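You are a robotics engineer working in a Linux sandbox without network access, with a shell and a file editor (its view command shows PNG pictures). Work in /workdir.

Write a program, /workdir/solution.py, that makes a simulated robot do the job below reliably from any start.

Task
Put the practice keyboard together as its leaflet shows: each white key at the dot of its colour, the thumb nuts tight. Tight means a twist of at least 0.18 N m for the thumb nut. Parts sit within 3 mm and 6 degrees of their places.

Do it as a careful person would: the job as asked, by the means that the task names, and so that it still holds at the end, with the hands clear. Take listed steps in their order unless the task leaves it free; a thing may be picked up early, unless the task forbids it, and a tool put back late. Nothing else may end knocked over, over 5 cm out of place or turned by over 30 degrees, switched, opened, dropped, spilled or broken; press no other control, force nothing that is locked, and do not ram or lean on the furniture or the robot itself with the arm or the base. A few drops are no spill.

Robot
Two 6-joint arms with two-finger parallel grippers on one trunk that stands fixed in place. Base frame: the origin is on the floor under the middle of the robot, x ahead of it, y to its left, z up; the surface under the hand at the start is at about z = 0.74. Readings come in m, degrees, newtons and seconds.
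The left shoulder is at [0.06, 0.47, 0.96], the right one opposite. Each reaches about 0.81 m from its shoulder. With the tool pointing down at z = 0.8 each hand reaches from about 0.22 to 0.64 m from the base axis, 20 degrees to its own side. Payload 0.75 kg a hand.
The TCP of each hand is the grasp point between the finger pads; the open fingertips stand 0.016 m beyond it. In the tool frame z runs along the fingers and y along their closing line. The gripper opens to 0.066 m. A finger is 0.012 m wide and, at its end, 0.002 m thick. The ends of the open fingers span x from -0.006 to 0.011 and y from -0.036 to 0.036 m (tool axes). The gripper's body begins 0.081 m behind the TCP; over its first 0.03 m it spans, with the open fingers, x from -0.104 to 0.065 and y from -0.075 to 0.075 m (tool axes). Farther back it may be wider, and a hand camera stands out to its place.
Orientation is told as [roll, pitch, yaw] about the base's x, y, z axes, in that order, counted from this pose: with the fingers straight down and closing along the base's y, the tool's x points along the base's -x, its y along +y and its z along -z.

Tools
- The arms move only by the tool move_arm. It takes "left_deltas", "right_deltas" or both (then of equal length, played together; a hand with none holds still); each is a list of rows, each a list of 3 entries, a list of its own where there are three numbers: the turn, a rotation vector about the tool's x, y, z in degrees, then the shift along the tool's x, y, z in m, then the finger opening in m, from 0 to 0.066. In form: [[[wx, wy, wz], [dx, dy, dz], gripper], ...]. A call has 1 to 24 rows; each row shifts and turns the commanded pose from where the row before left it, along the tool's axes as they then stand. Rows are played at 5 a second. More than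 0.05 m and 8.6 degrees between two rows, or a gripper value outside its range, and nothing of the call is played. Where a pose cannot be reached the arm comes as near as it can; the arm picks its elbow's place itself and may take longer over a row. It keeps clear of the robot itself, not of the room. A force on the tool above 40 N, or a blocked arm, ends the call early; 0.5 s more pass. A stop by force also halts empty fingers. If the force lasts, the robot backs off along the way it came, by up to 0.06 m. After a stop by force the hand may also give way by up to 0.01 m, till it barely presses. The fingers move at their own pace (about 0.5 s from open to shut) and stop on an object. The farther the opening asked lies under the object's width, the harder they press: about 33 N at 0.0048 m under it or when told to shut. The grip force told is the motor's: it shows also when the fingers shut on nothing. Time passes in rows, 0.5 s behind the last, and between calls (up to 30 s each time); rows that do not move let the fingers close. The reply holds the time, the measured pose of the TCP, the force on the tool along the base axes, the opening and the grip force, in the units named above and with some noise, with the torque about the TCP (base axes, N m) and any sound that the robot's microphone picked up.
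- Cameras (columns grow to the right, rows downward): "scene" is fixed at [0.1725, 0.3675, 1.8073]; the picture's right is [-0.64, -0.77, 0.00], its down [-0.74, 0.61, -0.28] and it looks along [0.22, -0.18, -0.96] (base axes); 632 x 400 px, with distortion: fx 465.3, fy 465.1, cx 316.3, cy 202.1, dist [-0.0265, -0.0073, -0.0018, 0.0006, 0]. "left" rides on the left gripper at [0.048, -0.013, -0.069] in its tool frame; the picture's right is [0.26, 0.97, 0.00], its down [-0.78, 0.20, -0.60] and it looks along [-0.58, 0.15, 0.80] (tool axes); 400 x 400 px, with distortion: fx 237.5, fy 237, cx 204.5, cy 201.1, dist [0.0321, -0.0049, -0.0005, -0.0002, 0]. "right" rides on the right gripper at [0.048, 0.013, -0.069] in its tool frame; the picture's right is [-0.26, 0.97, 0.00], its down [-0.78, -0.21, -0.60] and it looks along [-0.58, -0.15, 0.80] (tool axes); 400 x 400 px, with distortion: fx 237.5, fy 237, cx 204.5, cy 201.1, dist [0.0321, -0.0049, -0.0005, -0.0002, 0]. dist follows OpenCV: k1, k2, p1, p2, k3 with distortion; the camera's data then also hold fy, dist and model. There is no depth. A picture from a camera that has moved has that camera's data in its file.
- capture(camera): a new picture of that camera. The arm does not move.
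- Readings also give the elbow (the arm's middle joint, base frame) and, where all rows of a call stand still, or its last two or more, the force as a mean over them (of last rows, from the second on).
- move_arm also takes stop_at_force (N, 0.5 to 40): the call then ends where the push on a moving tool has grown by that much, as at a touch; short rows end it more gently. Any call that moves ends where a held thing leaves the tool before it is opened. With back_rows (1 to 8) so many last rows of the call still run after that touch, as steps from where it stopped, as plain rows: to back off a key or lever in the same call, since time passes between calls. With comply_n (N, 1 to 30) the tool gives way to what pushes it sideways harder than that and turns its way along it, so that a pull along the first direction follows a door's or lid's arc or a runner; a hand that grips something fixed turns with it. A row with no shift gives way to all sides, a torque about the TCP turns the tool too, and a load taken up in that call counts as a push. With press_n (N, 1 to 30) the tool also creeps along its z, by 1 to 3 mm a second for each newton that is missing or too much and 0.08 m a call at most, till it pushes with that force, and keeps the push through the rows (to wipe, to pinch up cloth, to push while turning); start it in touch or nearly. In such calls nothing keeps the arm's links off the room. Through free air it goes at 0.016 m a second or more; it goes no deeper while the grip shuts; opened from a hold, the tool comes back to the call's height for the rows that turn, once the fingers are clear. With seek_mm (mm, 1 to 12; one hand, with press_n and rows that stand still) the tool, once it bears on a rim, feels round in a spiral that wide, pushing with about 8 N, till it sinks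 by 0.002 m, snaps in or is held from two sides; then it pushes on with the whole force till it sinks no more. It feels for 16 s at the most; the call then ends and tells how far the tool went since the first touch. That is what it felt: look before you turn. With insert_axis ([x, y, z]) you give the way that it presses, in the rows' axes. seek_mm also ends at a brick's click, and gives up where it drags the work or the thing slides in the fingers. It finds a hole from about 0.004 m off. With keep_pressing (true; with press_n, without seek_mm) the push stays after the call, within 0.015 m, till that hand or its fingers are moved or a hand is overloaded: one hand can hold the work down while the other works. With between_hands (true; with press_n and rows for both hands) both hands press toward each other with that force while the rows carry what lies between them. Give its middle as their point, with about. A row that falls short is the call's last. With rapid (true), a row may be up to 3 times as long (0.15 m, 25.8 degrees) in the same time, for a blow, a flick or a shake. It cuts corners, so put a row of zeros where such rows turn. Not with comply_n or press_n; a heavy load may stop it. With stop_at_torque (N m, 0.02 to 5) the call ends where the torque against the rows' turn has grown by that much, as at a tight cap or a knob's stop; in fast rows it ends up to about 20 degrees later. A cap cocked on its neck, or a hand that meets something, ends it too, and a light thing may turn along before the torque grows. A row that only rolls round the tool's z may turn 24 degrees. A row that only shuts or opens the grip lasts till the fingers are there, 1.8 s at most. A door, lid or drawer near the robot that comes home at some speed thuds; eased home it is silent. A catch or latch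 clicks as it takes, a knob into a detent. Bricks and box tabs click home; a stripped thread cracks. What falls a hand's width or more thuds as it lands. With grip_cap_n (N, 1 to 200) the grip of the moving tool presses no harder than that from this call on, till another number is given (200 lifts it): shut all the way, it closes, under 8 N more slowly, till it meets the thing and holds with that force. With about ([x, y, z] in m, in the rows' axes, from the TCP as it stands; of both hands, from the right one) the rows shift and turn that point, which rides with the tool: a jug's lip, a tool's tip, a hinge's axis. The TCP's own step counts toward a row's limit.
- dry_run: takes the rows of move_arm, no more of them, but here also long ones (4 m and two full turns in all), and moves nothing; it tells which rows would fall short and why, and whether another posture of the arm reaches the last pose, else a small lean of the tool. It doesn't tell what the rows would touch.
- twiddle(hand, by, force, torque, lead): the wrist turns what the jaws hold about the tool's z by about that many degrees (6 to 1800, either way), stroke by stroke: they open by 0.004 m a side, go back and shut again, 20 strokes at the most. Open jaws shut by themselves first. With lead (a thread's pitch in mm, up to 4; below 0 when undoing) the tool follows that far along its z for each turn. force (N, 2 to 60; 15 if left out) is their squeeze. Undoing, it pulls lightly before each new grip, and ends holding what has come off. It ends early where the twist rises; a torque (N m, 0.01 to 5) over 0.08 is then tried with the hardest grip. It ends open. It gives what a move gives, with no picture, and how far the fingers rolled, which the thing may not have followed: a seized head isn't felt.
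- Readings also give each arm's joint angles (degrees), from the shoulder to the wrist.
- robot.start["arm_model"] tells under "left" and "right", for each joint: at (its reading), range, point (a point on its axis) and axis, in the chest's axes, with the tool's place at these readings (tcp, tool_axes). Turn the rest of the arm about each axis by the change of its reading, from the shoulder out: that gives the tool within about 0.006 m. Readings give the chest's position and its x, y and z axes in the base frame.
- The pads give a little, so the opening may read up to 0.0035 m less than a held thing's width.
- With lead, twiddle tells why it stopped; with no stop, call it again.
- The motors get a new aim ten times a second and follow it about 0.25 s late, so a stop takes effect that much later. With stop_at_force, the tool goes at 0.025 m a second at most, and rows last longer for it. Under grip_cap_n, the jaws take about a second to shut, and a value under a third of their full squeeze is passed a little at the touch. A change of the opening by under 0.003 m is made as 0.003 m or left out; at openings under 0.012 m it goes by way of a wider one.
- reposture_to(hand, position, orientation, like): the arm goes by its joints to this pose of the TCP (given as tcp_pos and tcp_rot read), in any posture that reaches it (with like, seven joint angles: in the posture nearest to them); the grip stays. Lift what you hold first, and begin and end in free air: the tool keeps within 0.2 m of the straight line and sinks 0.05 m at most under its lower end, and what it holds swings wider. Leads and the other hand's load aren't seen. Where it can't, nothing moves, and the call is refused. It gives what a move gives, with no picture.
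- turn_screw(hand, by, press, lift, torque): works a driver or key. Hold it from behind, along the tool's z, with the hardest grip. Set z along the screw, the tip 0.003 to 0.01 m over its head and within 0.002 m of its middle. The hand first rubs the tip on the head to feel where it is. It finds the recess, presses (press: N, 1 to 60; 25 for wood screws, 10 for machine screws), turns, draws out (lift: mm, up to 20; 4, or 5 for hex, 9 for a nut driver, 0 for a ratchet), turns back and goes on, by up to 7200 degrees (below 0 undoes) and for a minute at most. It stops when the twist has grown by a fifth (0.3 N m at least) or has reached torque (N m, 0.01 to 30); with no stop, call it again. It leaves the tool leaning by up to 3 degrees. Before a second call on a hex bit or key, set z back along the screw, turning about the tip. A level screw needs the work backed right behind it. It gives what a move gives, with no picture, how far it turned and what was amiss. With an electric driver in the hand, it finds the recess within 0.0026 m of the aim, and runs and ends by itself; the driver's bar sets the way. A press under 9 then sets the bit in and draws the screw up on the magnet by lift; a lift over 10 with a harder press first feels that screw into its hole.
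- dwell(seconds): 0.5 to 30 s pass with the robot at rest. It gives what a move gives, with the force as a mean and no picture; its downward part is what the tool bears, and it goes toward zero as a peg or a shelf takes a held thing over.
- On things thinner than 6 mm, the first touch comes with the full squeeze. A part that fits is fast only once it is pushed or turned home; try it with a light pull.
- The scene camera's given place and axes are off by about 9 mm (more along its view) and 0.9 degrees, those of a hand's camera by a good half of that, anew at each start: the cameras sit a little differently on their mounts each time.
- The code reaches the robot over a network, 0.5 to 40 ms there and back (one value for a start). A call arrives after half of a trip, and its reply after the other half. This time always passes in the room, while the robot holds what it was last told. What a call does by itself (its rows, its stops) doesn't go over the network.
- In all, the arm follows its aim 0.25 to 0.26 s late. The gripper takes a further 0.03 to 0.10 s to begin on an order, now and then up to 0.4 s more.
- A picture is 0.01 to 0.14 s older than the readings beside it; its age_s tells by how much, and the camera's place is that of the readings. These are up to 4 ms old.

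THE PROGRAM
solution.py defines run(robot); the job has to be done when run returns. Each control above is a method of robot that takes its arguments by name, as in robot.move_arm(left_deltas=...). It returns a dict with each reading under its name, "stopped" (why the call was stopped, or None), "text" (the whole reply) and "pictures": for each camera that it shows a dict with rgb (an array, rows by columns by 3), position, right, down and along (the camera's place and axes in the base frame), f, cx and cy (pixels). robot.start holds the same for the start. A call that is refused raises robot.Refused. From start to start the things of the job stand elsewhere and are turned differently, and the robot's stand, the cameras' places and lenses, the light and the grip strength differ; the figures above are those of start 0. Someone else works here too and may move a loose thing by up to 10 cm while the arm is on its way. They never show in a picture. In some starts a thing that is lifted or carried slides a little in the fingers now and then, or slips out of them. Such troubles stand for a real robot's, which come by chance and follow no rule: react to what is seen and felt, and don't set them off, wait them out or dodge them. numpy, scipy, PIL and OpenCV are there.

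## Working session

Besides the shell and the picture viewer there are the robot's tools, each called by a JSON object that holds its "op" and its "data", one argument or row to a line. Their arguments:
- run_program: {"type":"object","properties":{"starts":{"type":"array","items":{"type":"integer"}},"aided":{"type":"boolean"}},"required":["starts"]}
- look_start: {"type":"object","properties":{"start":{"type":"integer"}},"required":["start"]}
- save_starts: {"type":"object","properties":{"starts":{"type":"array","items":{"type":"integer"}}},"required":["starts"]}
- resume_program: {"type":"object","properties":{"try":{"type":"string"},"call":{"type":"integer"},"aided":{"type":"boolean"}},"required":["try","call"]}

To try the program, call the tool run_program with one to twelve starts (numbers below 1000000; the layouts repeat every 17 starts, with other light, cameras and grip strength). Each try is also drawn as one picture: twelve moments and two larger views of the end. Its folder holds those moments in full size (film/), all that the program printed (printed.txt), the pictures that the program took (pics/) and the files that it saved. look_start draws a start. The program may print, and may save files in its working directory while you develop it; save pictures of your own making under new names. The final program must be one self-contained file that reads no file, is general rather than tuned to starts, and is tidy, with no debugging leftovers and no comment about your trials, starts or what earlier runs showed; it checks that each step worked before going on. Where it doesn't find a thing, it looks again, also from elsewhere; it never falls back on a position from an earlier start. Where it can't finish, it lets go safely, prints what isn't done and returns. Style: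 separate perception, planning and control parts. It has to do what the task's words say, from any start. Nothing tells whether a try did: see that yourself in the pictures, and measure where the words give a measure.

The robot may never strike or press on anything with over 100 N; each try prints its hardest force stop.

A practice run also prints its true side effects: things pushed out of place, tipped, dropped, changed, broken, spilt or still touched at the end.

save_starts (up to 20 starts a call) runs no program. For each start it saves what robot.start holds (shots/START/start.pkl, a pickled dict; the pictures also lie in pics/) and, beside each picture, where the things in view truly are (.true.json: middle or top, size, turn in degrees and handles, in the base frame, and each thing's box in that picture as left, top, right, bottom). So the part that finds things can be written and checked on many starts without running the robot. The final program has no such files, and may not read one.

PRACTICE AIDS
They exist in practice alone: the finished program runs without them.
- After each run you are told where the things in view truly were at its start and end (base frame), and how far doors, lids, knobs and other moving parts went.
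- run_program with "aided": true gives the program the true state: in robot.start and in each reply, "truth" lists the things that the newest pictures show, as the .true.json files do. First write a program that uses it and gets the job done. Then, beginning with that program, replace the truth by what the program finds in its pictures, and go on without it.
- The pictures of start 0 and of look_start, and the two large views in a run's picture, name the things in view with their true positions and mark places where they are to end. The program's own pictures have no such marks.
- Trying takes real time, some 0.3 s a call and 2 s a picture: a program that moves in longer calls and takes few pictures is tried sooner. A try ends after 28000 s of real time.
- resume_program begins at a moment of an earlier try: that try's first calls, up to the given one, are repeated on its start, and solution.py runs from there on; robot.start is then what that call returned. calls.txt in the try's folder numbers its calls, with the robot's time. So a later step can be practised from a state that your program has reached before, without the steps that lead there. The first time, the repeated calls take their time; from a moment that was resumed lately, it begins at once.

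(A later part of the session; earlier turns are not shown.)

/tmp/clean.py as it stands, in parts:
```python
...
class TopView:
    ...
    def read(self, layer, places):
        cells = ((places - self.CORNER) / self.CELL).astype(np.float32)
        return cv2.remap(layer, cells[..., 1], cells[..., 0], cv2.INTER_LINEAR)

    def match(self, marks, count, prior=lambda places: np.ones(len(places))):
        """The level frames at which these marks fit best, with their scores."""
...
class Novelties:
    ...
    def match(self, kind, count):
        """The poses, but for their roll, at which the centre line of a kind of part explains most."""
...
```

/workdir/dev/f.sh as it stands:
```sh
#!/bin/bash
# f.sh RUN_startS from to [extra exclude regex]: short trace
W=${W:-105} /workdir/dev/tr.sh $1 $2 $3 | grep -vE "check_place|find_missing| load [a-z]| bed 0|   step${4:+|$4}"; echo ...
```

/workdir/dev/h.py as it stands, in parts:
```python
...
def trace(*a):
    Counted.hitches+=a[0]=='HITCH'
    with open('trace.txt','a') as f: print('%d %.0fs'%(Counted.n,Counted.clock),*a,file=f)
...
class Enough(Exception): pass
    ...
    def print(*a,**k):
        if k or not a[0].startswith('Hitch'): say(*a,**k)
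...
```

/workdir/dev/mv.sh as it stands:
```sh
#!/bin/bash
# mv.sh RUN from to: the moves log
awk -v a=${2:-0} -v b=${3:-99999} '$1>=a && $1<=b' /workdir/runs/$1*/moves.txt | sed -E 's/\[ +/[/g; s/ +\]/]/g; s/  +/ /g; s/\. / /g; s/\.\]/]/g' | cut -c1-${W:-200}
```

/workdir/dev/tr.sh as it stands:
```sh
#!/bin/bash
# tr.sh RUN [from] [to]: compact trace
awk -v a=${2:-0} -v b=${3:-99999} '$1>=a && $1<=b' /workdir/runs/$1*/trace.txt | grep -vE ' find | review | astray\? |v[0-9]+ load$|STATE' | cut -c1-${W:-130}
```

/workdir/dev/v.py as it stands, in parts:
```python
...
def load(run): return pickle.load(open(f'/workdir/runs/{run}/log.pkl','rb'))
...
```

{"op": "run_program", "data": {
  "starts": [306,307,310,311,313,315,316,318,319,320,321,322]
}}

```text
start 306: the program ran to its end; ended at 2248 s after 1166 calls; force stops 2, the hardest at 40 N; side effects: none; picture: runs/036_start306/film.png
truly, at the start (base frame, m): key bed middle [0.427, 0.189, 0.791], turned -90.0 degrees; do key middle [0.436, 0.516, 0.758], turned -90.0 degrees; re key middle [0.436, 0.387, 0.758], turned -90.0 degrees; mi key middle [0.435, 0.602, 0.758], turned -90.0 degrees; fa key middle [0.436, 0.344, 0.758], turned -90.0 degrees; sol key middle [0.436, 0.473, 0.758], turned -90.0 degrees; la key middle [0.436, 0.559, 0.758], turned -90.0 degrees; si key middle [0.436, 0.43, 0.758], turned -90.0 degrees; sharp key middle [0.451, 0.037, 0.763], turned -90.0 degrees; sharp key middle [0.451, -0.002, 0.763], turned -90.0 degrees; sharp key middle [0.451, -0.041, 0.763], turned -90.0 degrees; sharp key middle [0.522, -0.08, 0.763], turned -81.0 degrees; sharp key middle [0.451, -0.119, 0.763], turned -90.0 degrees; cheek block middle [0.438, -0.167, 0.767], turned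 -90.0 degrees; cheek block middle [0.317, -0.216, 0.767], turned -90.0 degrees; key stop rail middle [0.237, 0.36, 0.757], turned 86.0 degrees
truly, at the end (base frame, m): key bed middle [0.475, 0.231, 0.792], turned -75.0 degrees; do key middle [0.467, 0.301, 0.786], turned -75.0 degrees; re key middle [0.472, 0.278, 0.786], turned -74.0 degrees; mi key middle [0.48, 0.256, 0.785], turned -75.0 degrees; fa key middle [0.486, 0.233, 0.785], turned -75.0 degrees; sol key middle [0.49, 0.21, 0.785], turned -75.0 degrees; la key middle [0.496, 0.187, 0.784], turned -75.0 degrees; si key middle [0.505, 0.166, 0.784], turned -75.0 degrees; sharp key middle [0.49, 0.298, 0.791], turned -75.0 degrees; sharp key middle [0.498, 0.27, 0.791], turned -75.0 degrees; sharp key middle [0.51, 0.231, 0.79], turned -74.0 degrees; sharp key middle [0.525, 0.179, 0.789], turned -75.0 degrees; sharp key middle [0.518, 0.205, 0.789], turned -74.0 degrees; cheek block middle [0.511, 0.14, 0.782], turned -74.0 degrees; cheek block middle [0.459, 0.327, 0.786], turned -75.0 degrees; key stop rail middle [0.525, 0.244, 0.809], turned -75.0 degrees
The keyboard is put together, and both nuts are tight.

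start 307: the program ran to its end; ended at 1979 s after 992 calls; force stops 0; side effects: none; picture: runs/036_start307/film.png
truly, at the start (base frame, m): key bed middle [0.43, 0.1, 0.791], turned -90.0 degrees; do key middle [0.44, 0.427, 0.758], turned -90.0 degrees; re key middle [0.44, 0.298, 0.758], turned -90.0 degrees; mi key middle [0.48, 0.516, 0.758], turned 84.0 degrees; fa key middle [0.44, 0.255, 0.758], turned -90.0 degrees; sol key middle [0.44, 0.384, 0.758], turned -90.0 degrees; la key middle [0.44, 0.47, 0.758], turned -90.0 degrees; si key middle [0.44, 0.341, 0.758], turned -90.0 degrees; sharp key middle [0.515, -0.052, 0.763], turned -97.0 degrees; sharp key middle [0.453, -0.091, 0.763], turned -90.0 degrees; sharp key middle [0.489, -0.133, 0.763], turned 84.0 degrees; sharp key middle [0.453, -0.169, 0.763], turned -90.0 degrees; sharp key middle [0.453, -0.208, 0.763], turned -90.0 degrees; cheek block middle [0.44, -0.256, 0.767], turned -90.0 degrees; cheek block middle [0.311, -0.32, 0.767], turned -94.0 degrees; key stop rail middle [0.265, 0.239, 0.757], turned -94.0 degrees
truly, at the end (base frame, m): key bed middle [0.439, 0.104, 0.791], turned -87.0 degrees; do key middle [0.445, 0.174, 0.785], turned -87.0 degrees; re key middle [0.446, 0.151, 0.785], turned -88.0 degrees; mi key middle [0.446, 0.127, 0.785], turned -87.0 degrees; fa key middle [0.449, 0.104, 0.785], turned -87.0 degrees; sol key middle [0.45, 0.081, 0.785], turned -87.0 degrees; la key middle [0.45, 0.057, 0.785], turned -87.0 degrees; si key middle [0.453, 0.034, 0.785], turned -87.0 degrees; sharp key middle [0.47, 0.166, 0.79], turned -87.0 degrees; sharp key middle [0.474, 0.07, 0.79], turned -87.0 degrees; sharp key middle [0.476,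 0.043, 0.79], turned -87.0 degrees; sharp key middle [0.473, 0.097, 0.79], turned -87.0 degrees; sharp key middle [0.471, 0.138, 0.79], turned -87.0 degrees; cheek block middle [0.454, 0.007, 0.784], turned -88.0 degrees; cheek block middle [0.444, 0.201, 0.784], turned -87.0 degrees; key stop rail middle [0.489, 0.106, 0.81], turned -87.0 degrees
The keyboard is put together, and both nuts are tight.

start 310: the program ran to its end; ended at 1731 s after 930 calls; force stops 0; side effects: none; picture: runs/036_start310/film.png
truly, at the start (base frame, m): key bed middle [0.443, -0.01, 0.791], turned -92.0 degrees; do key middle [0.463, 0.317, 0.758], turned -92.0 degrees; re key middle [0.459, 0.188, 0.758], turned -92.0 degrees; mi key middle [0.465, 0.403, 0.758], turned -92.0 degrees; fa key middle [0.458, 0.145, 0.758], turned -92.0 degrees; sol key middle [0.461, 0.274, 0.758], turned -92.0 degrees; la key middle [0.464, 0.36, 0.758], turned -92.0 degrees; si key middle [0.46, 0.231, 0.758], turned -92.0 degrees; sharp key middle [0.462, -0.163, 0.763], turned -92.0 degrees; sharp key middle [0.461, -0.202, 0.763], turned -92.0 degrees; sharp key middle [0.46, -0.241, 0.763], turned -92.0 degrees; sharp key middle [0.496, -0.275, 0.763], turned -87.0 degrees; sharp key middle [0.458, -0.318, 0.763], turned -92.0 degrees; cheek block middle [0.443, -0.366, 0.767], turned -92.0 degrees; cheek block middle [0.442, -0.419, 0.767], turned -92.0 degrees; key stop rail middle [0.224, -0.014, 0.756], turned 96.0 degrees
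truly, at the end (base frame, m): key bed middle [0.439, -0.007, 0.791], turned -92.0 degrees; do key middle [0.45, 0.062, 0.785], turned -92.0 degrees; re key middle [0.451, 0.039, 0.785], turned -92.0 degrees; mi key middle [0.448, 0.016, 0.785], turned -92.0 degrees; fa key middle [0.448, -0.008, 0.785], turned -92.0 degrees; sol key middle [0.448, -0.031, 0.785], turned -92.0 degrees; la key middle [0.448, -0.055, 0.785], turned -92.0 degrees; si key middle [0.446, -0.078, 0.785], turned -92.0 degrees; sharp key middle [0.47, -0.044, 0.79], turned -92.0 degrees; sharp key middle [0.472, -0.017, 0.79], turned -92.0 degrees; sharp key middle [0.473, 0.052, 0.79], turned -92.0 degrees; sharp key middle [0.47, -0.071, 0.79], turned -92.0 degrees; sharp key middle [0.473, 0.024, 0.79], turned -92.0 degrees; cheek block middle [0.445, -0.105, 0.784], turned -92.0 degrees; cheek block middle [0.452, 0.09, 0.784], turned -92.0 degrees; key stop rail middle [0.488, -0.01, 0.81], turned 88.0 degrees
The keyboard is put together, and both nuts are tight.

start 311: the program ran to its end; ended at 1821 s after 932 calls; force stops 0; side effects: none; picture: runs/036_start311/film.png
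truly, at the start (base frame, m): key bed middle [0.43, 0.1, 0.791], turned -90.0 degrees; do key middle [0.44, 0.427, 0.758], turned -90.0 degrees; re key middle [0.44, 0.298, 0.758], turned -90.0 degrees; mi key middle [0.44, 0.513, 0.758], turned -90.0 degrees; fa key middle [0.44, 0.255, 0.758], turned -90.0 degrees; sol key middle [0.44, 0.384, 0.758], turned -90.0 degrees; la key middle [0.44, 0.47, 0.758], turned -90.0 degrees; si key middle [0.44, 0.341, 0.758], turned -90.0 degrees; sharp key middle [0.453, -0.052, 0.763], turned -90.0 degrees; sharp key middle [0.453, -0.091, 0.763], turned -90.0 degrees; sharp key middle [0.453, -0.13, 0.763], turned -90.0 degrees; sharp key middle [0.453, -0.169, 0.763], turned -90.0 degrees; sharp key middle [0.453, -0.208, 0.763], turned -90.0 degrees; cheek block middle [0.265, -0.279, 0.767], turned 2.0 degrees; cheek block middle [0.44, -0.309, 0.767], turned -90.0 degrees; key stop rail middle [0.262, 0.352, 0.757], turned 93.0 degrees
truly, at the end (base frame, m): key bed middle [0.433, 0.092, 0.791], turned -90.0 degrees; do key middle [0.443, 0.162, 0.785], turned -90.0 degrees; re key middle [0.442, 0.139, 0.785], turned -89.0 degrees; mi key middle [0.442, 0.115, 0.785], turned -89.0 degrees; fa key middle [0.442, 0.092, 0.785], turned -90.0 degrees; sol key middle [0.443, 0.069, 0.785], turned -90.0 degrees; la key middle [0.443, 0.045, 0.785], turned -90.0 degrees; si key middle [0.443, 0.021, 0.785], turned -89.0 degrees; sharp key middle [0.465, 0.153, 0.79], turned -90.0 degrees; sharp key middle [0.467, 0.03, 0.79], turned -90.0 degrees; sharp key middle [0.466, 0.057, 0.79], turned -90.0 degrees; sharp key middle [0.466, 0.084, 0.79], turned -90.0 degrees; sharp key middle [0.466, 0.125, 0.79], turned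 -90.0 degrees; cheek block middle [0.442, 0.189, 0.784], turned -89.0 degrees; cheek block middle [0.443, -0.006, 0.784], turned -90.0 degrees; key stop rail middle [0.482, 0.091, 0.81], turned 90.0 degrees
The keyboard is put together, and both nuts are tight.

start 313: the program ran to its end; ended at 1895 s after 974 calls; force stops 0; side effects: none; picture: runs/036_start313/film.png
truly, at the start (base frame, m): key bed middle [0.446, 0.018, 0.791], turned -99.0 degrees; do key middle [0.561, 0.348, 0.758], turned -92.0 degrees; re key middle [0.557, 0.219, 0.758], turned -92.0 degrees; mi key middle [0.563, 0.434, 0.758], turned -92.0 degrees; fa key middle [0.556, 0.176, 0.758], turned -92.0 degrees; sol key middle [0.56, 0.305, 0.758], turned -92.0 degrees; la key middle [0.562, 0.391, 0.758], turned -92.0 degrees; si key middle [0.559, 0.262, 0.758], turned -92.0 degrees; sharp key middle [0.56, -0.132, 0.763], turned -92.0 degrees; sharp key middle [0.559, -0.171, 0.763], turned -92.0 degrees; sharp key middle [0.558, -0.21, 0.763], turned -92.0 degrees; sharp key middle [0.557, -0.249, 0.763], turned -92.0 degrees; sharp key middle [0.556, -0.288, 0.763], turned -92.0 degrees; cheek block middle [0.541, -0.335, 0.767], turned -92.0 degrees; cheek block middle [0.54, -0.388, 0.767], turned -92.0 degrees; key stop rail middle [0.349, 0.361, 0.757], turned 82.0 degrees
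truly, at the end (base frame, m): key bed middle [0.443, 0.018, 0.791], turned -98.0 degrees; do key middle [0.462, 0.086, 0.785], turned -98.0 degrees; re key middle [0.459, 0.063, 0.785], turned -99.0 degrees; mi key middle [0.455, 0.04, 0.785], turned -99.0 degrees; fa key middle [0.453, 0.017, 0.785], turned -99.0 degrees; sol key middle [0.448, -0.007, 0.785], turned -98.0 degrees; la key middle [0.446, -0.03, 0.785], turned -98.0 degrees; si key middle [0.442, -0.054, 0.785], turned -98.0 degrees; sharp key middle [0.465, -0.048, 0.79], turned -99.0 degrees; sharp key middle [0.469, -0.022, 0.79], turned -98.0 degrees; sharp key middle [0.474, 0.005, 0.79], turned -99.0 degrees; sharp key middle [0.484, 0.074, 0.79], turned -99.0 degrees; sharp key middle [0.481, 0.046, 0.79], turned -99.0 degrees; cheek block middle [0.438, -0.08, 0.784], turned -98.0 degrees; cheek block middle [0.467, 0.113, 0.784], turned -98.0 degrees; key stop rail middle [0.492, 0.01, 0.81], turned 81.0 degrees
The keyboard is put together, and both nuts are tight.

start 315: the program ran to its end; ended at 1610 s after 886 calls; force stops 0; side effects: none; picture: runs/036_start315/film.png
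truly, at the start (base frame, m): key bed middle [0.428, -0.013, 0.791], turned -88.0 degrees; do key middle [0.429, 0.314, 0.758], turned -88.0 degrees; re key middle [0.433, 0.185, 0.758], turned -88.0 degrees; mi key middle [0.441, 0.402, 0.758], turned -89.0 degrees; fa key middle [0.434, 0.142, 0.758], turned -88.0 degrees; sol key middle [0.431, 0.271, 0.758], turned -88.0 degrees; la key middle [0.428, 0.357, 0.758], turned -88.0 degrees; si key middle [0.432, 0.228, 0.758], turned -88.0 degrees; sharp key middle [0.456, -0.164, 0.763], turned -88.0 degrees; sharp key middle [0.457, -0.203, 0.763], turned -88.0 degrees; sharp key middle [0.433, -0.242, 0.763], turned -86.0 degrees; sharp key middle [0.459, -0.281, 0.763], turned -88.0 degrees; sharp key middle [0.46, -0.32, 0.763], turned -88.0 degrees; cheek block middle [0.448, -0.369, 0.767], turned -88.0 degrees; cheek block middle [0.45, -0.422, 0.767], turned -88.0 degrees; key stop rail middle [0.25, 0.235, 0.757], turned 103.0 degrees
truly, at the end (base frame, m): key bed middle [0.429, -0.013, 0.791], turned -89.0 degrees; do key middle [0.438, 0.058, 0.785], turned -89.0 degrees; re key middle [0.438, 0.034, 0.785], turned -89.0 degrees; mi key middle [0.439, 0.01, 0.785], turned -88.0 degrees; fa key middle [0.44, -0.013, 0.785], turned -88.0 degrees; sol key middle [0.44, -0.036, 0.785], turned -89.0 degrees; la key middle [0.439, -0.06, 0.785], turned -89.0 degrees; si key middle [0.44, -0.083, 0.785], turned -89.0 degrees; sharp key middle [0.463, -0.074, 0.79], turned -89.0 degrees; sharp key middle [0.463, -0.021, 0.79], turned -89.0 degrees; sharp key middle [0.462, -0.048, 0.79], turned -89.0 degrees; sharp key middle [0.463, 0.021, 0.79], turned -89.0 degrees; sharp key middle [0.46, 0.048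, 0.79], turned -89.0 degrees; cheek block middle [0.441, -0.111, 0.784], turned -89.0 degrees; cheek block middle [0.437, 0.084, 0.784], turned -89.0 degrees; key stop rail middle [0.479, -0.011, 0.81], turned -89.0 degrees
The keyboard is put together, and both nuts are tight.

start 316: the program ran to its end; ended at 1754 s after 917 calls; force stops 0; side effects: none; picture: runs/036_start316/film.png
truly, at the start (base frame, m): key bed middle [0.415, 0.013, 0.791], turned -90.0 degrees; do key middle [0.425, 0.34, 0.758], turned -90.0 degrees; re key middle [0.425, 0.211, 0.758], turned -90.0 degrees; mi key middle [0.432, 0.429, 0.758], turned 95.0 degrees; fa key middle [0.425, 0.168, 0.758], turned -90.0 degrees; sol key middle [0.425, 0.297, 0.758], turned -90.0 degrees; la key middle [0.425, 0.383, 0.758], turned -90.0 degrees; si key middle [0.425, 0.254, 0.758], turned -90.0 degrees; sharp key middle [0.438, -0.139, 0.763], turned -90.0 degrees; sharp key middle [0.438, -0.178, 0.763], turned -90.0 degrees; sharp key middle [0.438, -0.217, 0.763], turned -90.0 degrees; sharp key middle [0.438, -0.256, 0.763], turned -90.0 degrees; sharp key middle [0.47, -0.308, 0.763], turned 92.0 degrees; cheek block middle [0.425, -0.343, 0.767], turned -90.0 degrees; cheek block middle [0.425, -0.396, 0.767], turned -90.0 degrees; key stop rail middle [0.25, 0.293, 0.757], turned -90.0 degrees
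truly, at the end (base frame, m): key bed middle [0.414, 0.019, 0.791], turned -90.0 degrees; do key middle [0.424, 0.09, 0.785], turned -91.0 degrees; re key middle [0.425, 0.066, 0.785], turned -91.0 degrees; mi key middle [0.424, 0.042, 0.785], turned -90.0 degrees; fa key middle [0.424, 0.019, 0.785], turned -90.0 degrees; sol key middle [0.423, -0.004, 0.785], turned -90.0 degrees; la key middle [0.423, -0.029, 0.785], turned -90.0 degrees; si key middle [0.423, -0.052, 0.785], turned -89.0 degrees; sharp key middle [0.447, -0.016, 0.79], turned -90.0 degrees; sharp key middle [0.447, 0.01, 0.79], turned -90.0 degrees; sharp key middle [0.447, 0.08, 0.79], turned -91.0 degrees; sharp key middle [0.447, 0.052, 0.79], turned -90.0 degrees; sharp key middle [0.447, -0.043, 0.79], turned -90.0 degrees; cheek block middle [0.424, -0.079, 0.784], turned -90.0 degrees; cheek block middle [0.424, 0.116, 0.784], turned -90.0 degrees; key stop rail middle [0.464, 0.019, 0.81], turned -90.0 degrees
The keyboard is put together, and both nuts are tight.

start 318: the program ran to its end; ended at 1626 s after 872 calls; force stops 0; side effects: none; picture: runs/036_start318/film.png
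truly, at the start (base frame, m): key bed middle [0.421, 0.036, 0.791], turned -90.0 degrees; do key middle [0.429, 0.363, 0.758], turned -90.0 degrees; re key middle [0.43, 0.234, 0.758], turned -90.0 degrees; mi key middle [0.429, 0.449, 0.758], turned -90.0 degrees; fa key middle [0.431, 0.191, 0.758], turned -90.0 degrees; sol key middle [0.43, 0.32, 0.758], turned -90.0 degrees; la key middle [0.429, 0.406, 0.758], turned -90.0 degrees; si key middle [0.43, 0.277, 0.758], turned -90.0 degrees; sharp key middle [0.445, -0.116, 0.763], turned -90.0 degrees; sharp key middle [0.446, -0.155, 0.763], turned -90.0 degrees; sharp key middle [0.501, -0.186, 0.763], turned -86.0 degrees; sharp key middle [0.446, -0.233, 0.763], turned -90.0 degrees; sharp key middle [0.446, -0.272, 0.763], turned -90.0 degrees; cheek block middle [0.434, -0.32, 0.767], turned -90.0 degrees; cheek block middle [0.498, -0.366, 0.767], turned 87.0 degrees; key stop rail middle [0.255, 0.315, 0.757], turned -90.0 degrees
truly, at the end (base frame, m): key bed middle [0.424, 0.036, 0.791], turned -91.0 degrees; do key middle [0.435, 0.106, 0.785], turned -91.0 degrees; re key middle [0.435, 0.083, 0.785], turned -91.0 degrees; mi key middle [0.433, 0.059, 0.785], turned -91.0 degrees; fa key middle [0.433, 0.036, 0.785], turned -91.0 degrees; sol key middle [0.433, 0.012, 0.785], turned -91.0 degrees; la key middle [0.433, -0.011, 0.785], turned -91.0 degrees; si key middle [0.432, -0.035, 0.785], turned -90.0 degrees; sharp key middle [0.455, -0.027, 0.79], turned -91.0 degrees; sharp key middle [0.456, 0.027, 0.79], turned -91.0 degrees; sharp key middle [0.455, 0.0, 0.79], turned -91.0 degrees; sharp key middle [0.457, 0.097, 0.79], turned -91.0 degrees; sharp key middle [0.457, 0.069,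 0.79], turned -91.0 degrees; cheek block middle [0.436, 0.134, 0.784], turned -91.0 degrees; cheek block middle [0.432, -0.062, 0.784], turned -91.0 degrees; key stop rail middle [0.474, 0.035, 0.81], turned -91.0 degrees
The keyboard is put together, and both nuts are tight.

start 319: the program ran to its end; ended at 2251 s after 1070 calls; force stops 0; side effects: none; picture: runs/036_start319/film.png
truly, at the start (base frame, m): key bed middle [0.486, 0.07, 0.791], turned -89.0 degrees; do key middle [0.49, 0.397, 0.758], turned -89.0 degrees; re key middle [0.492, 0.268, 0.758], turned -89.0 degrees; mi key middle [0.488, 0.483, 0.758], turned -89.0 degrees; fa key middle [0.493, 0.225, 0.758], turned -89.0 degrees; sol key middle [0.49, 0.354, 0.758], turned -89.0 degrees; la key middle [0.489, 0.44, 0.758], turned -89.0 degrees; si key middle [0.491, 0.311, 0.758], turned -89.0 degrees; sharp key middle [0.512, -0.081, 0.763], turned -89.0 degrees; sharp key middle [0.517, -0.109, 0.763], turned 91.0 degrees; sharp key middle [0.513, -0.159, 0.763], turned -89.0 degrees; sharp key middle [0.514, -0.198, 0.763], turned -89.0 degrees; sharp key middle [0.515, -0.237, 0.763], turned -89.0 degrees; cheek block middle [0.503, -0.286, 0.767], turned -89.0 degrees; cheek block middle [0.504, -0.339, 0.767], turned -89.0 degrees; key stop rail middle [0.28, 0.332, 0.757], turned 107.0 degrees
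truly, at the end (base frame, m): key bed middle [0.492, 0.07, 0.791], turned -87.0 degrees; do key middle [0.5, 0.141, 0.785], turned -88.0 degrees; re key middle [0.501, 0.117, 0.785], turned -87.0 degrees; mi key middle [0.5, 0.094, 0.785], turned -88.0 degrees; fa key middle [0.502, 0.07, 0.785], turned -88.0 degrees; sol key middle [0.504, 0.047, 0.785], turned -88.0 degrees; la key middle [0.505, 0.024, 0.785], turned -88.0 degrees; si key middle [0.505, 0.0, 0.785], turned -88.0 degrees; sharp key middle [0.527, 0.037, 0.79], turned -87.0 degrees; sharp key middle [0.528, 0.009, 0.79], turned -88.0 degrees; sharp key middle [0.526, 0.063, 0.79], turned -87.0 degrees; sharp key middle [0.523, 0.132, 0.79], turned -88.0 degrees; sharp key middle [0.525, 0.105, 0.79], turned -87.0 degrees; cheek block middle [0.497, 0.168, 0.784], turned -87.0 degrees; cheek block middle [0.506, -0.027, 0.784], turned -87.0 degrees; key stop rail middle [0.543, 0.073, 0.81], turned -87.0 degrees
The keyboard is put together, and both nuts are tight.

start 320: the program ran to its end; ended at 2601 s after 1292 calls; force stops 0; side effects: none; picture: runs/036_start320/film.png
truly, at the start (base frame, m): key bed middle [0.49, 0.012, 0.791], turned -88.0 degrees; do key middle [0.489, 0.339, 0.758], turned -88.0 degrees; re key middle [0.493, 0.21, 0.758], turned -88.0 degrees; mi key middle [0.486, 0.425, 0.758], turned -88.0 degrees; fa key middle [0.495, 0.167, 0.758], turned -88.0 degrees; sol key middle [0.49, 0.296, 0.758], turned -88.0 degrees; la key middle [0.487, 0.382, 0.758], turned -88.0 degrees; si key middle [0.492, 0.253, 0.758], turned -88.0 degrees; sharp key middle [0.518, -0.139, 0.763], turned -88.0 degrees; sharp key middle [0.52, -0.178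, 0.763], turned -88.0 degrees; sharp key middle [0.471, -0.215, 0.763], turned -88.0 degrees; sharp key middle [0.522, -0.256, 0.763], turned -88.0 degrees; sharp key middle [0.524, -0.295, 0.763], turned -88.0 degrees; cheek block middle [0.512, -0.344, 0.767], turned -88.0 degrees; cheek block middle [0.514, -0.397, 0.767], turned -88.0 degrees; key stop rail middle [0.292, 0.326, 0.757], turned 72.0 degrees
truly, at the end (base frame, m): key bed middle [0.498, 0.012, 0.791], turned -89.0 degrees; do key middle [0.507, 0.082, 0.785], turned -89.0 degrees; re key middle [0.508, 0.059, 0.785], turned -89.0 degrees; mi key middle [0.508, 0.035, 0.785], turned -89.0 degrees; fa key middle [0.509, 0.012, 0.785], turned -89.0 degrees; sol key middle [0.508, -0.012, 0.785], turned -89.0 degrees; la key middle [0.509, -0.035, 0.785], turned -89.0 degrees; si key middle [0.509, -0.058, 0.785], turned -89.0 degrees; sharp key middle [0.531, -0.023, 0.79], turned -89.0 degrees; sharp key middle [0.531, 0.003, 0.79], turned -89.0 degrees; sharp key middle [0.531, 0.073, 0.79], turned -89.0 degrees; sharp key middle [0.531, -0.05, 0.79], turned -89.0 degrees; sharp key middle [0.532, 0.045, 0.79], turned -89.0 degrees; cheek block middle [0.506, 0.109, 0.784], turned -89.0 degrees; cheek block middle [0.51, -0.086, 0.784], turned -89.0 degrees; key stop rail middle [0.548, 0.012, 0.81], turned 91.0 degrees

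start 321: the program ran to its end; ended at 1961 s after 999 calls; force stops 0; side effects: none; picture: runs/036_start321/film.png
truly, at the start (base frame, m): key bed middle [0.483, 0.158, 0.791], turned -90.0 degrees; do key middle [0.492, 0.485, 0.758], turned -90.0 degrees; re key middle [0.492, 0.356, 0.758], turned -90.0 degrees; mi key middle [0.491, 0.571, 0.758], turned -90.0 degrees; fa key middle [0.492, 0.313, 0.758], turned -90.0 degrees; sol key middle [0.492, 0.442, 0.758], turned -90.0 degrees; la key middle [0.491, 0.528, 0.758], turned -90.0 degrees; si key middle [0.492, 0.399, 0.758], turned -90.0 degrees; sharp key middle [0.507, 0.006, 0.763], turned -90.0 degrees; sharp key middle [0.507, -0.033, 0.763], turned -90.0 degrees; sharp key middle [0.507, -0.072, 0.763], turned -90.0 degrees; sharp key middle [0.508, -0.111, 0.763], turned -90.0 degrees; sharp key middle [0.508, -0.15, 0.763], turned -90.0 degrees; cheek block middle [0.495, -0.198, 0.767], turned -90.0 degrees; cheek block middle [0.497, -0.264, 0.767], turned -79.0 degrees; key stop rail middle [0.317, 0.534, 0.757], turned 101.0 degrees
truly, at the end (base frame, m): key bed middle [0.485, 0.16, 0.791], turned -91.0 degrees; do key middle [0.495, 0.23, 0.785], turned -90.0 degrees; re key middle [0.495, 0.207, 0.785], turned -91.0 degrees; mi key middle [0.494, 0.184, 0.785], turned -91.0 degrees; fa key middle [0.495, 0.161, 0.785], turned -91.0 degrees; sol key middle [0.494, 0.137, 0.785], turned -91.0 degrees; la key middle [0.494, 0.113, 0.785], turned -91.0 degrees; si key middle [0.493, 0.09, 0.785], turned -91.0 degrees; sharp key middle [0.519, 0.221, 0.79], turned -90.0 degrees; sharp key middle [0.519, 0.193, 0.79], turned -90.0 degrees; sharp key middle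 [0.518, 0.098, 0.79], turned -91.0 degrees; sharp key middle [0.519, 0.125, 0.79], turned -91.0 degrees; sharp key middle [0.517, 0.152, 0.79], turned -91.0 degrees; cheek block middle [0.496, 0.258, 0.784], turned -91.0 degrees; cheek block middle [0.494, 0.062, 0.784], turned -90.0 degrees; key stop rail middle [0.535, 0.16, 0.81], turned -90.0 degrees
The keyboard is put together, and both nuts are tight.

start 322: the program ran to its end; ended at 1847 s after 976 calls; force stops 0; side effects: none; picture: runs/036_start322/film.png
truly, at the start (base frame, m): key bed middle [0.452, 0.005, 0.791], turned -91.0 degrees; do key middle [0.467, 0.332, 0.758], turned -91.0 degrees; re key middle [0.465, 0.203, 0.758], turned -91.0 degrees; mi key middle [0.468, 0.418, 0.758], turned -91.0 degrees; fa key middle [0.464, 0.16, 0.758], turned -91.0 degrees; sol key middle [0.466, 0.289, 0.758], turned -91.0 degrees; la key middle [0.467, 0.375, 0.758], turned -91.0 degrees; si key middle [0.465, 0.246, 0.758], turned -91.0 degrees; sharp key middle [0.499, -0.148, 0.763], turned -90.0 degrees; sharp key middle [0.472, -0.186, 0.763], turned -91.0 degrees; sharp key middle [0.471, -0.225, 0.763], turned -91.0 degrees; sharp key middle [0.47, -0.264, 0.763], turned -91.0 degrees; sharp key middle [0.47, -0.303, 0.763], turned -91.0 degrees; cheek block middle [0.456, -0.351, 0.767], turned -91.0 degrees; cheek block middle [0.455, -0.404, 0.767], turned -91.0 degrees; key stop rail middle [0.305, 0.338, 0.757], turned 100.0 degrees
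truly, at the end (base frame, m): key bed middle [0.444, 0.006, 0.791], turned -92.0 degrees; do key middle [0.455, 0.077, 0.785], turned -92.0 degrees; re key middle [0.454, 0.053, 0.785], turned -92.0 degrees; mi key middle [0.454, 0.03, 0.785], turned -92.0 degrees; fa key middle [0.453, 0.006, 0.785], turned -92.0 degrees; sol key middle [0.453, -0.018, 0.785], turned -92.0 degrees; la key middle [0.453, -0.041, 0.785], turned -92.0 degrees; si key middle [0.452, -0.065, 0.785], turned -91.0 degrees; sharp key middle [0.475, -0.057, 0.79], turned -91.0 degrees; sharp key middle [0.476, -0.03, 0.79], turned -92.0 degrees; sharp key middle [0.478, 0.066, 0.79], turned -92.0 degrees; sharp key middle [0.476, -0.003, 0.79], turned -91.0 degrees; sharp key middle [0.478, 0.038, 0.79], turned -92.0 degrees; cheek block middle [0.451, -0.091, 0.784], turned -91.0 degrees; cheek block middle [0.456, 0.104, 0.784], turned -92.0 degrees; key stop rail middle [0.494, 0.005, 0.81], turned 88.0 degrees
The keyboard is put together, and both nuts are tight.
```

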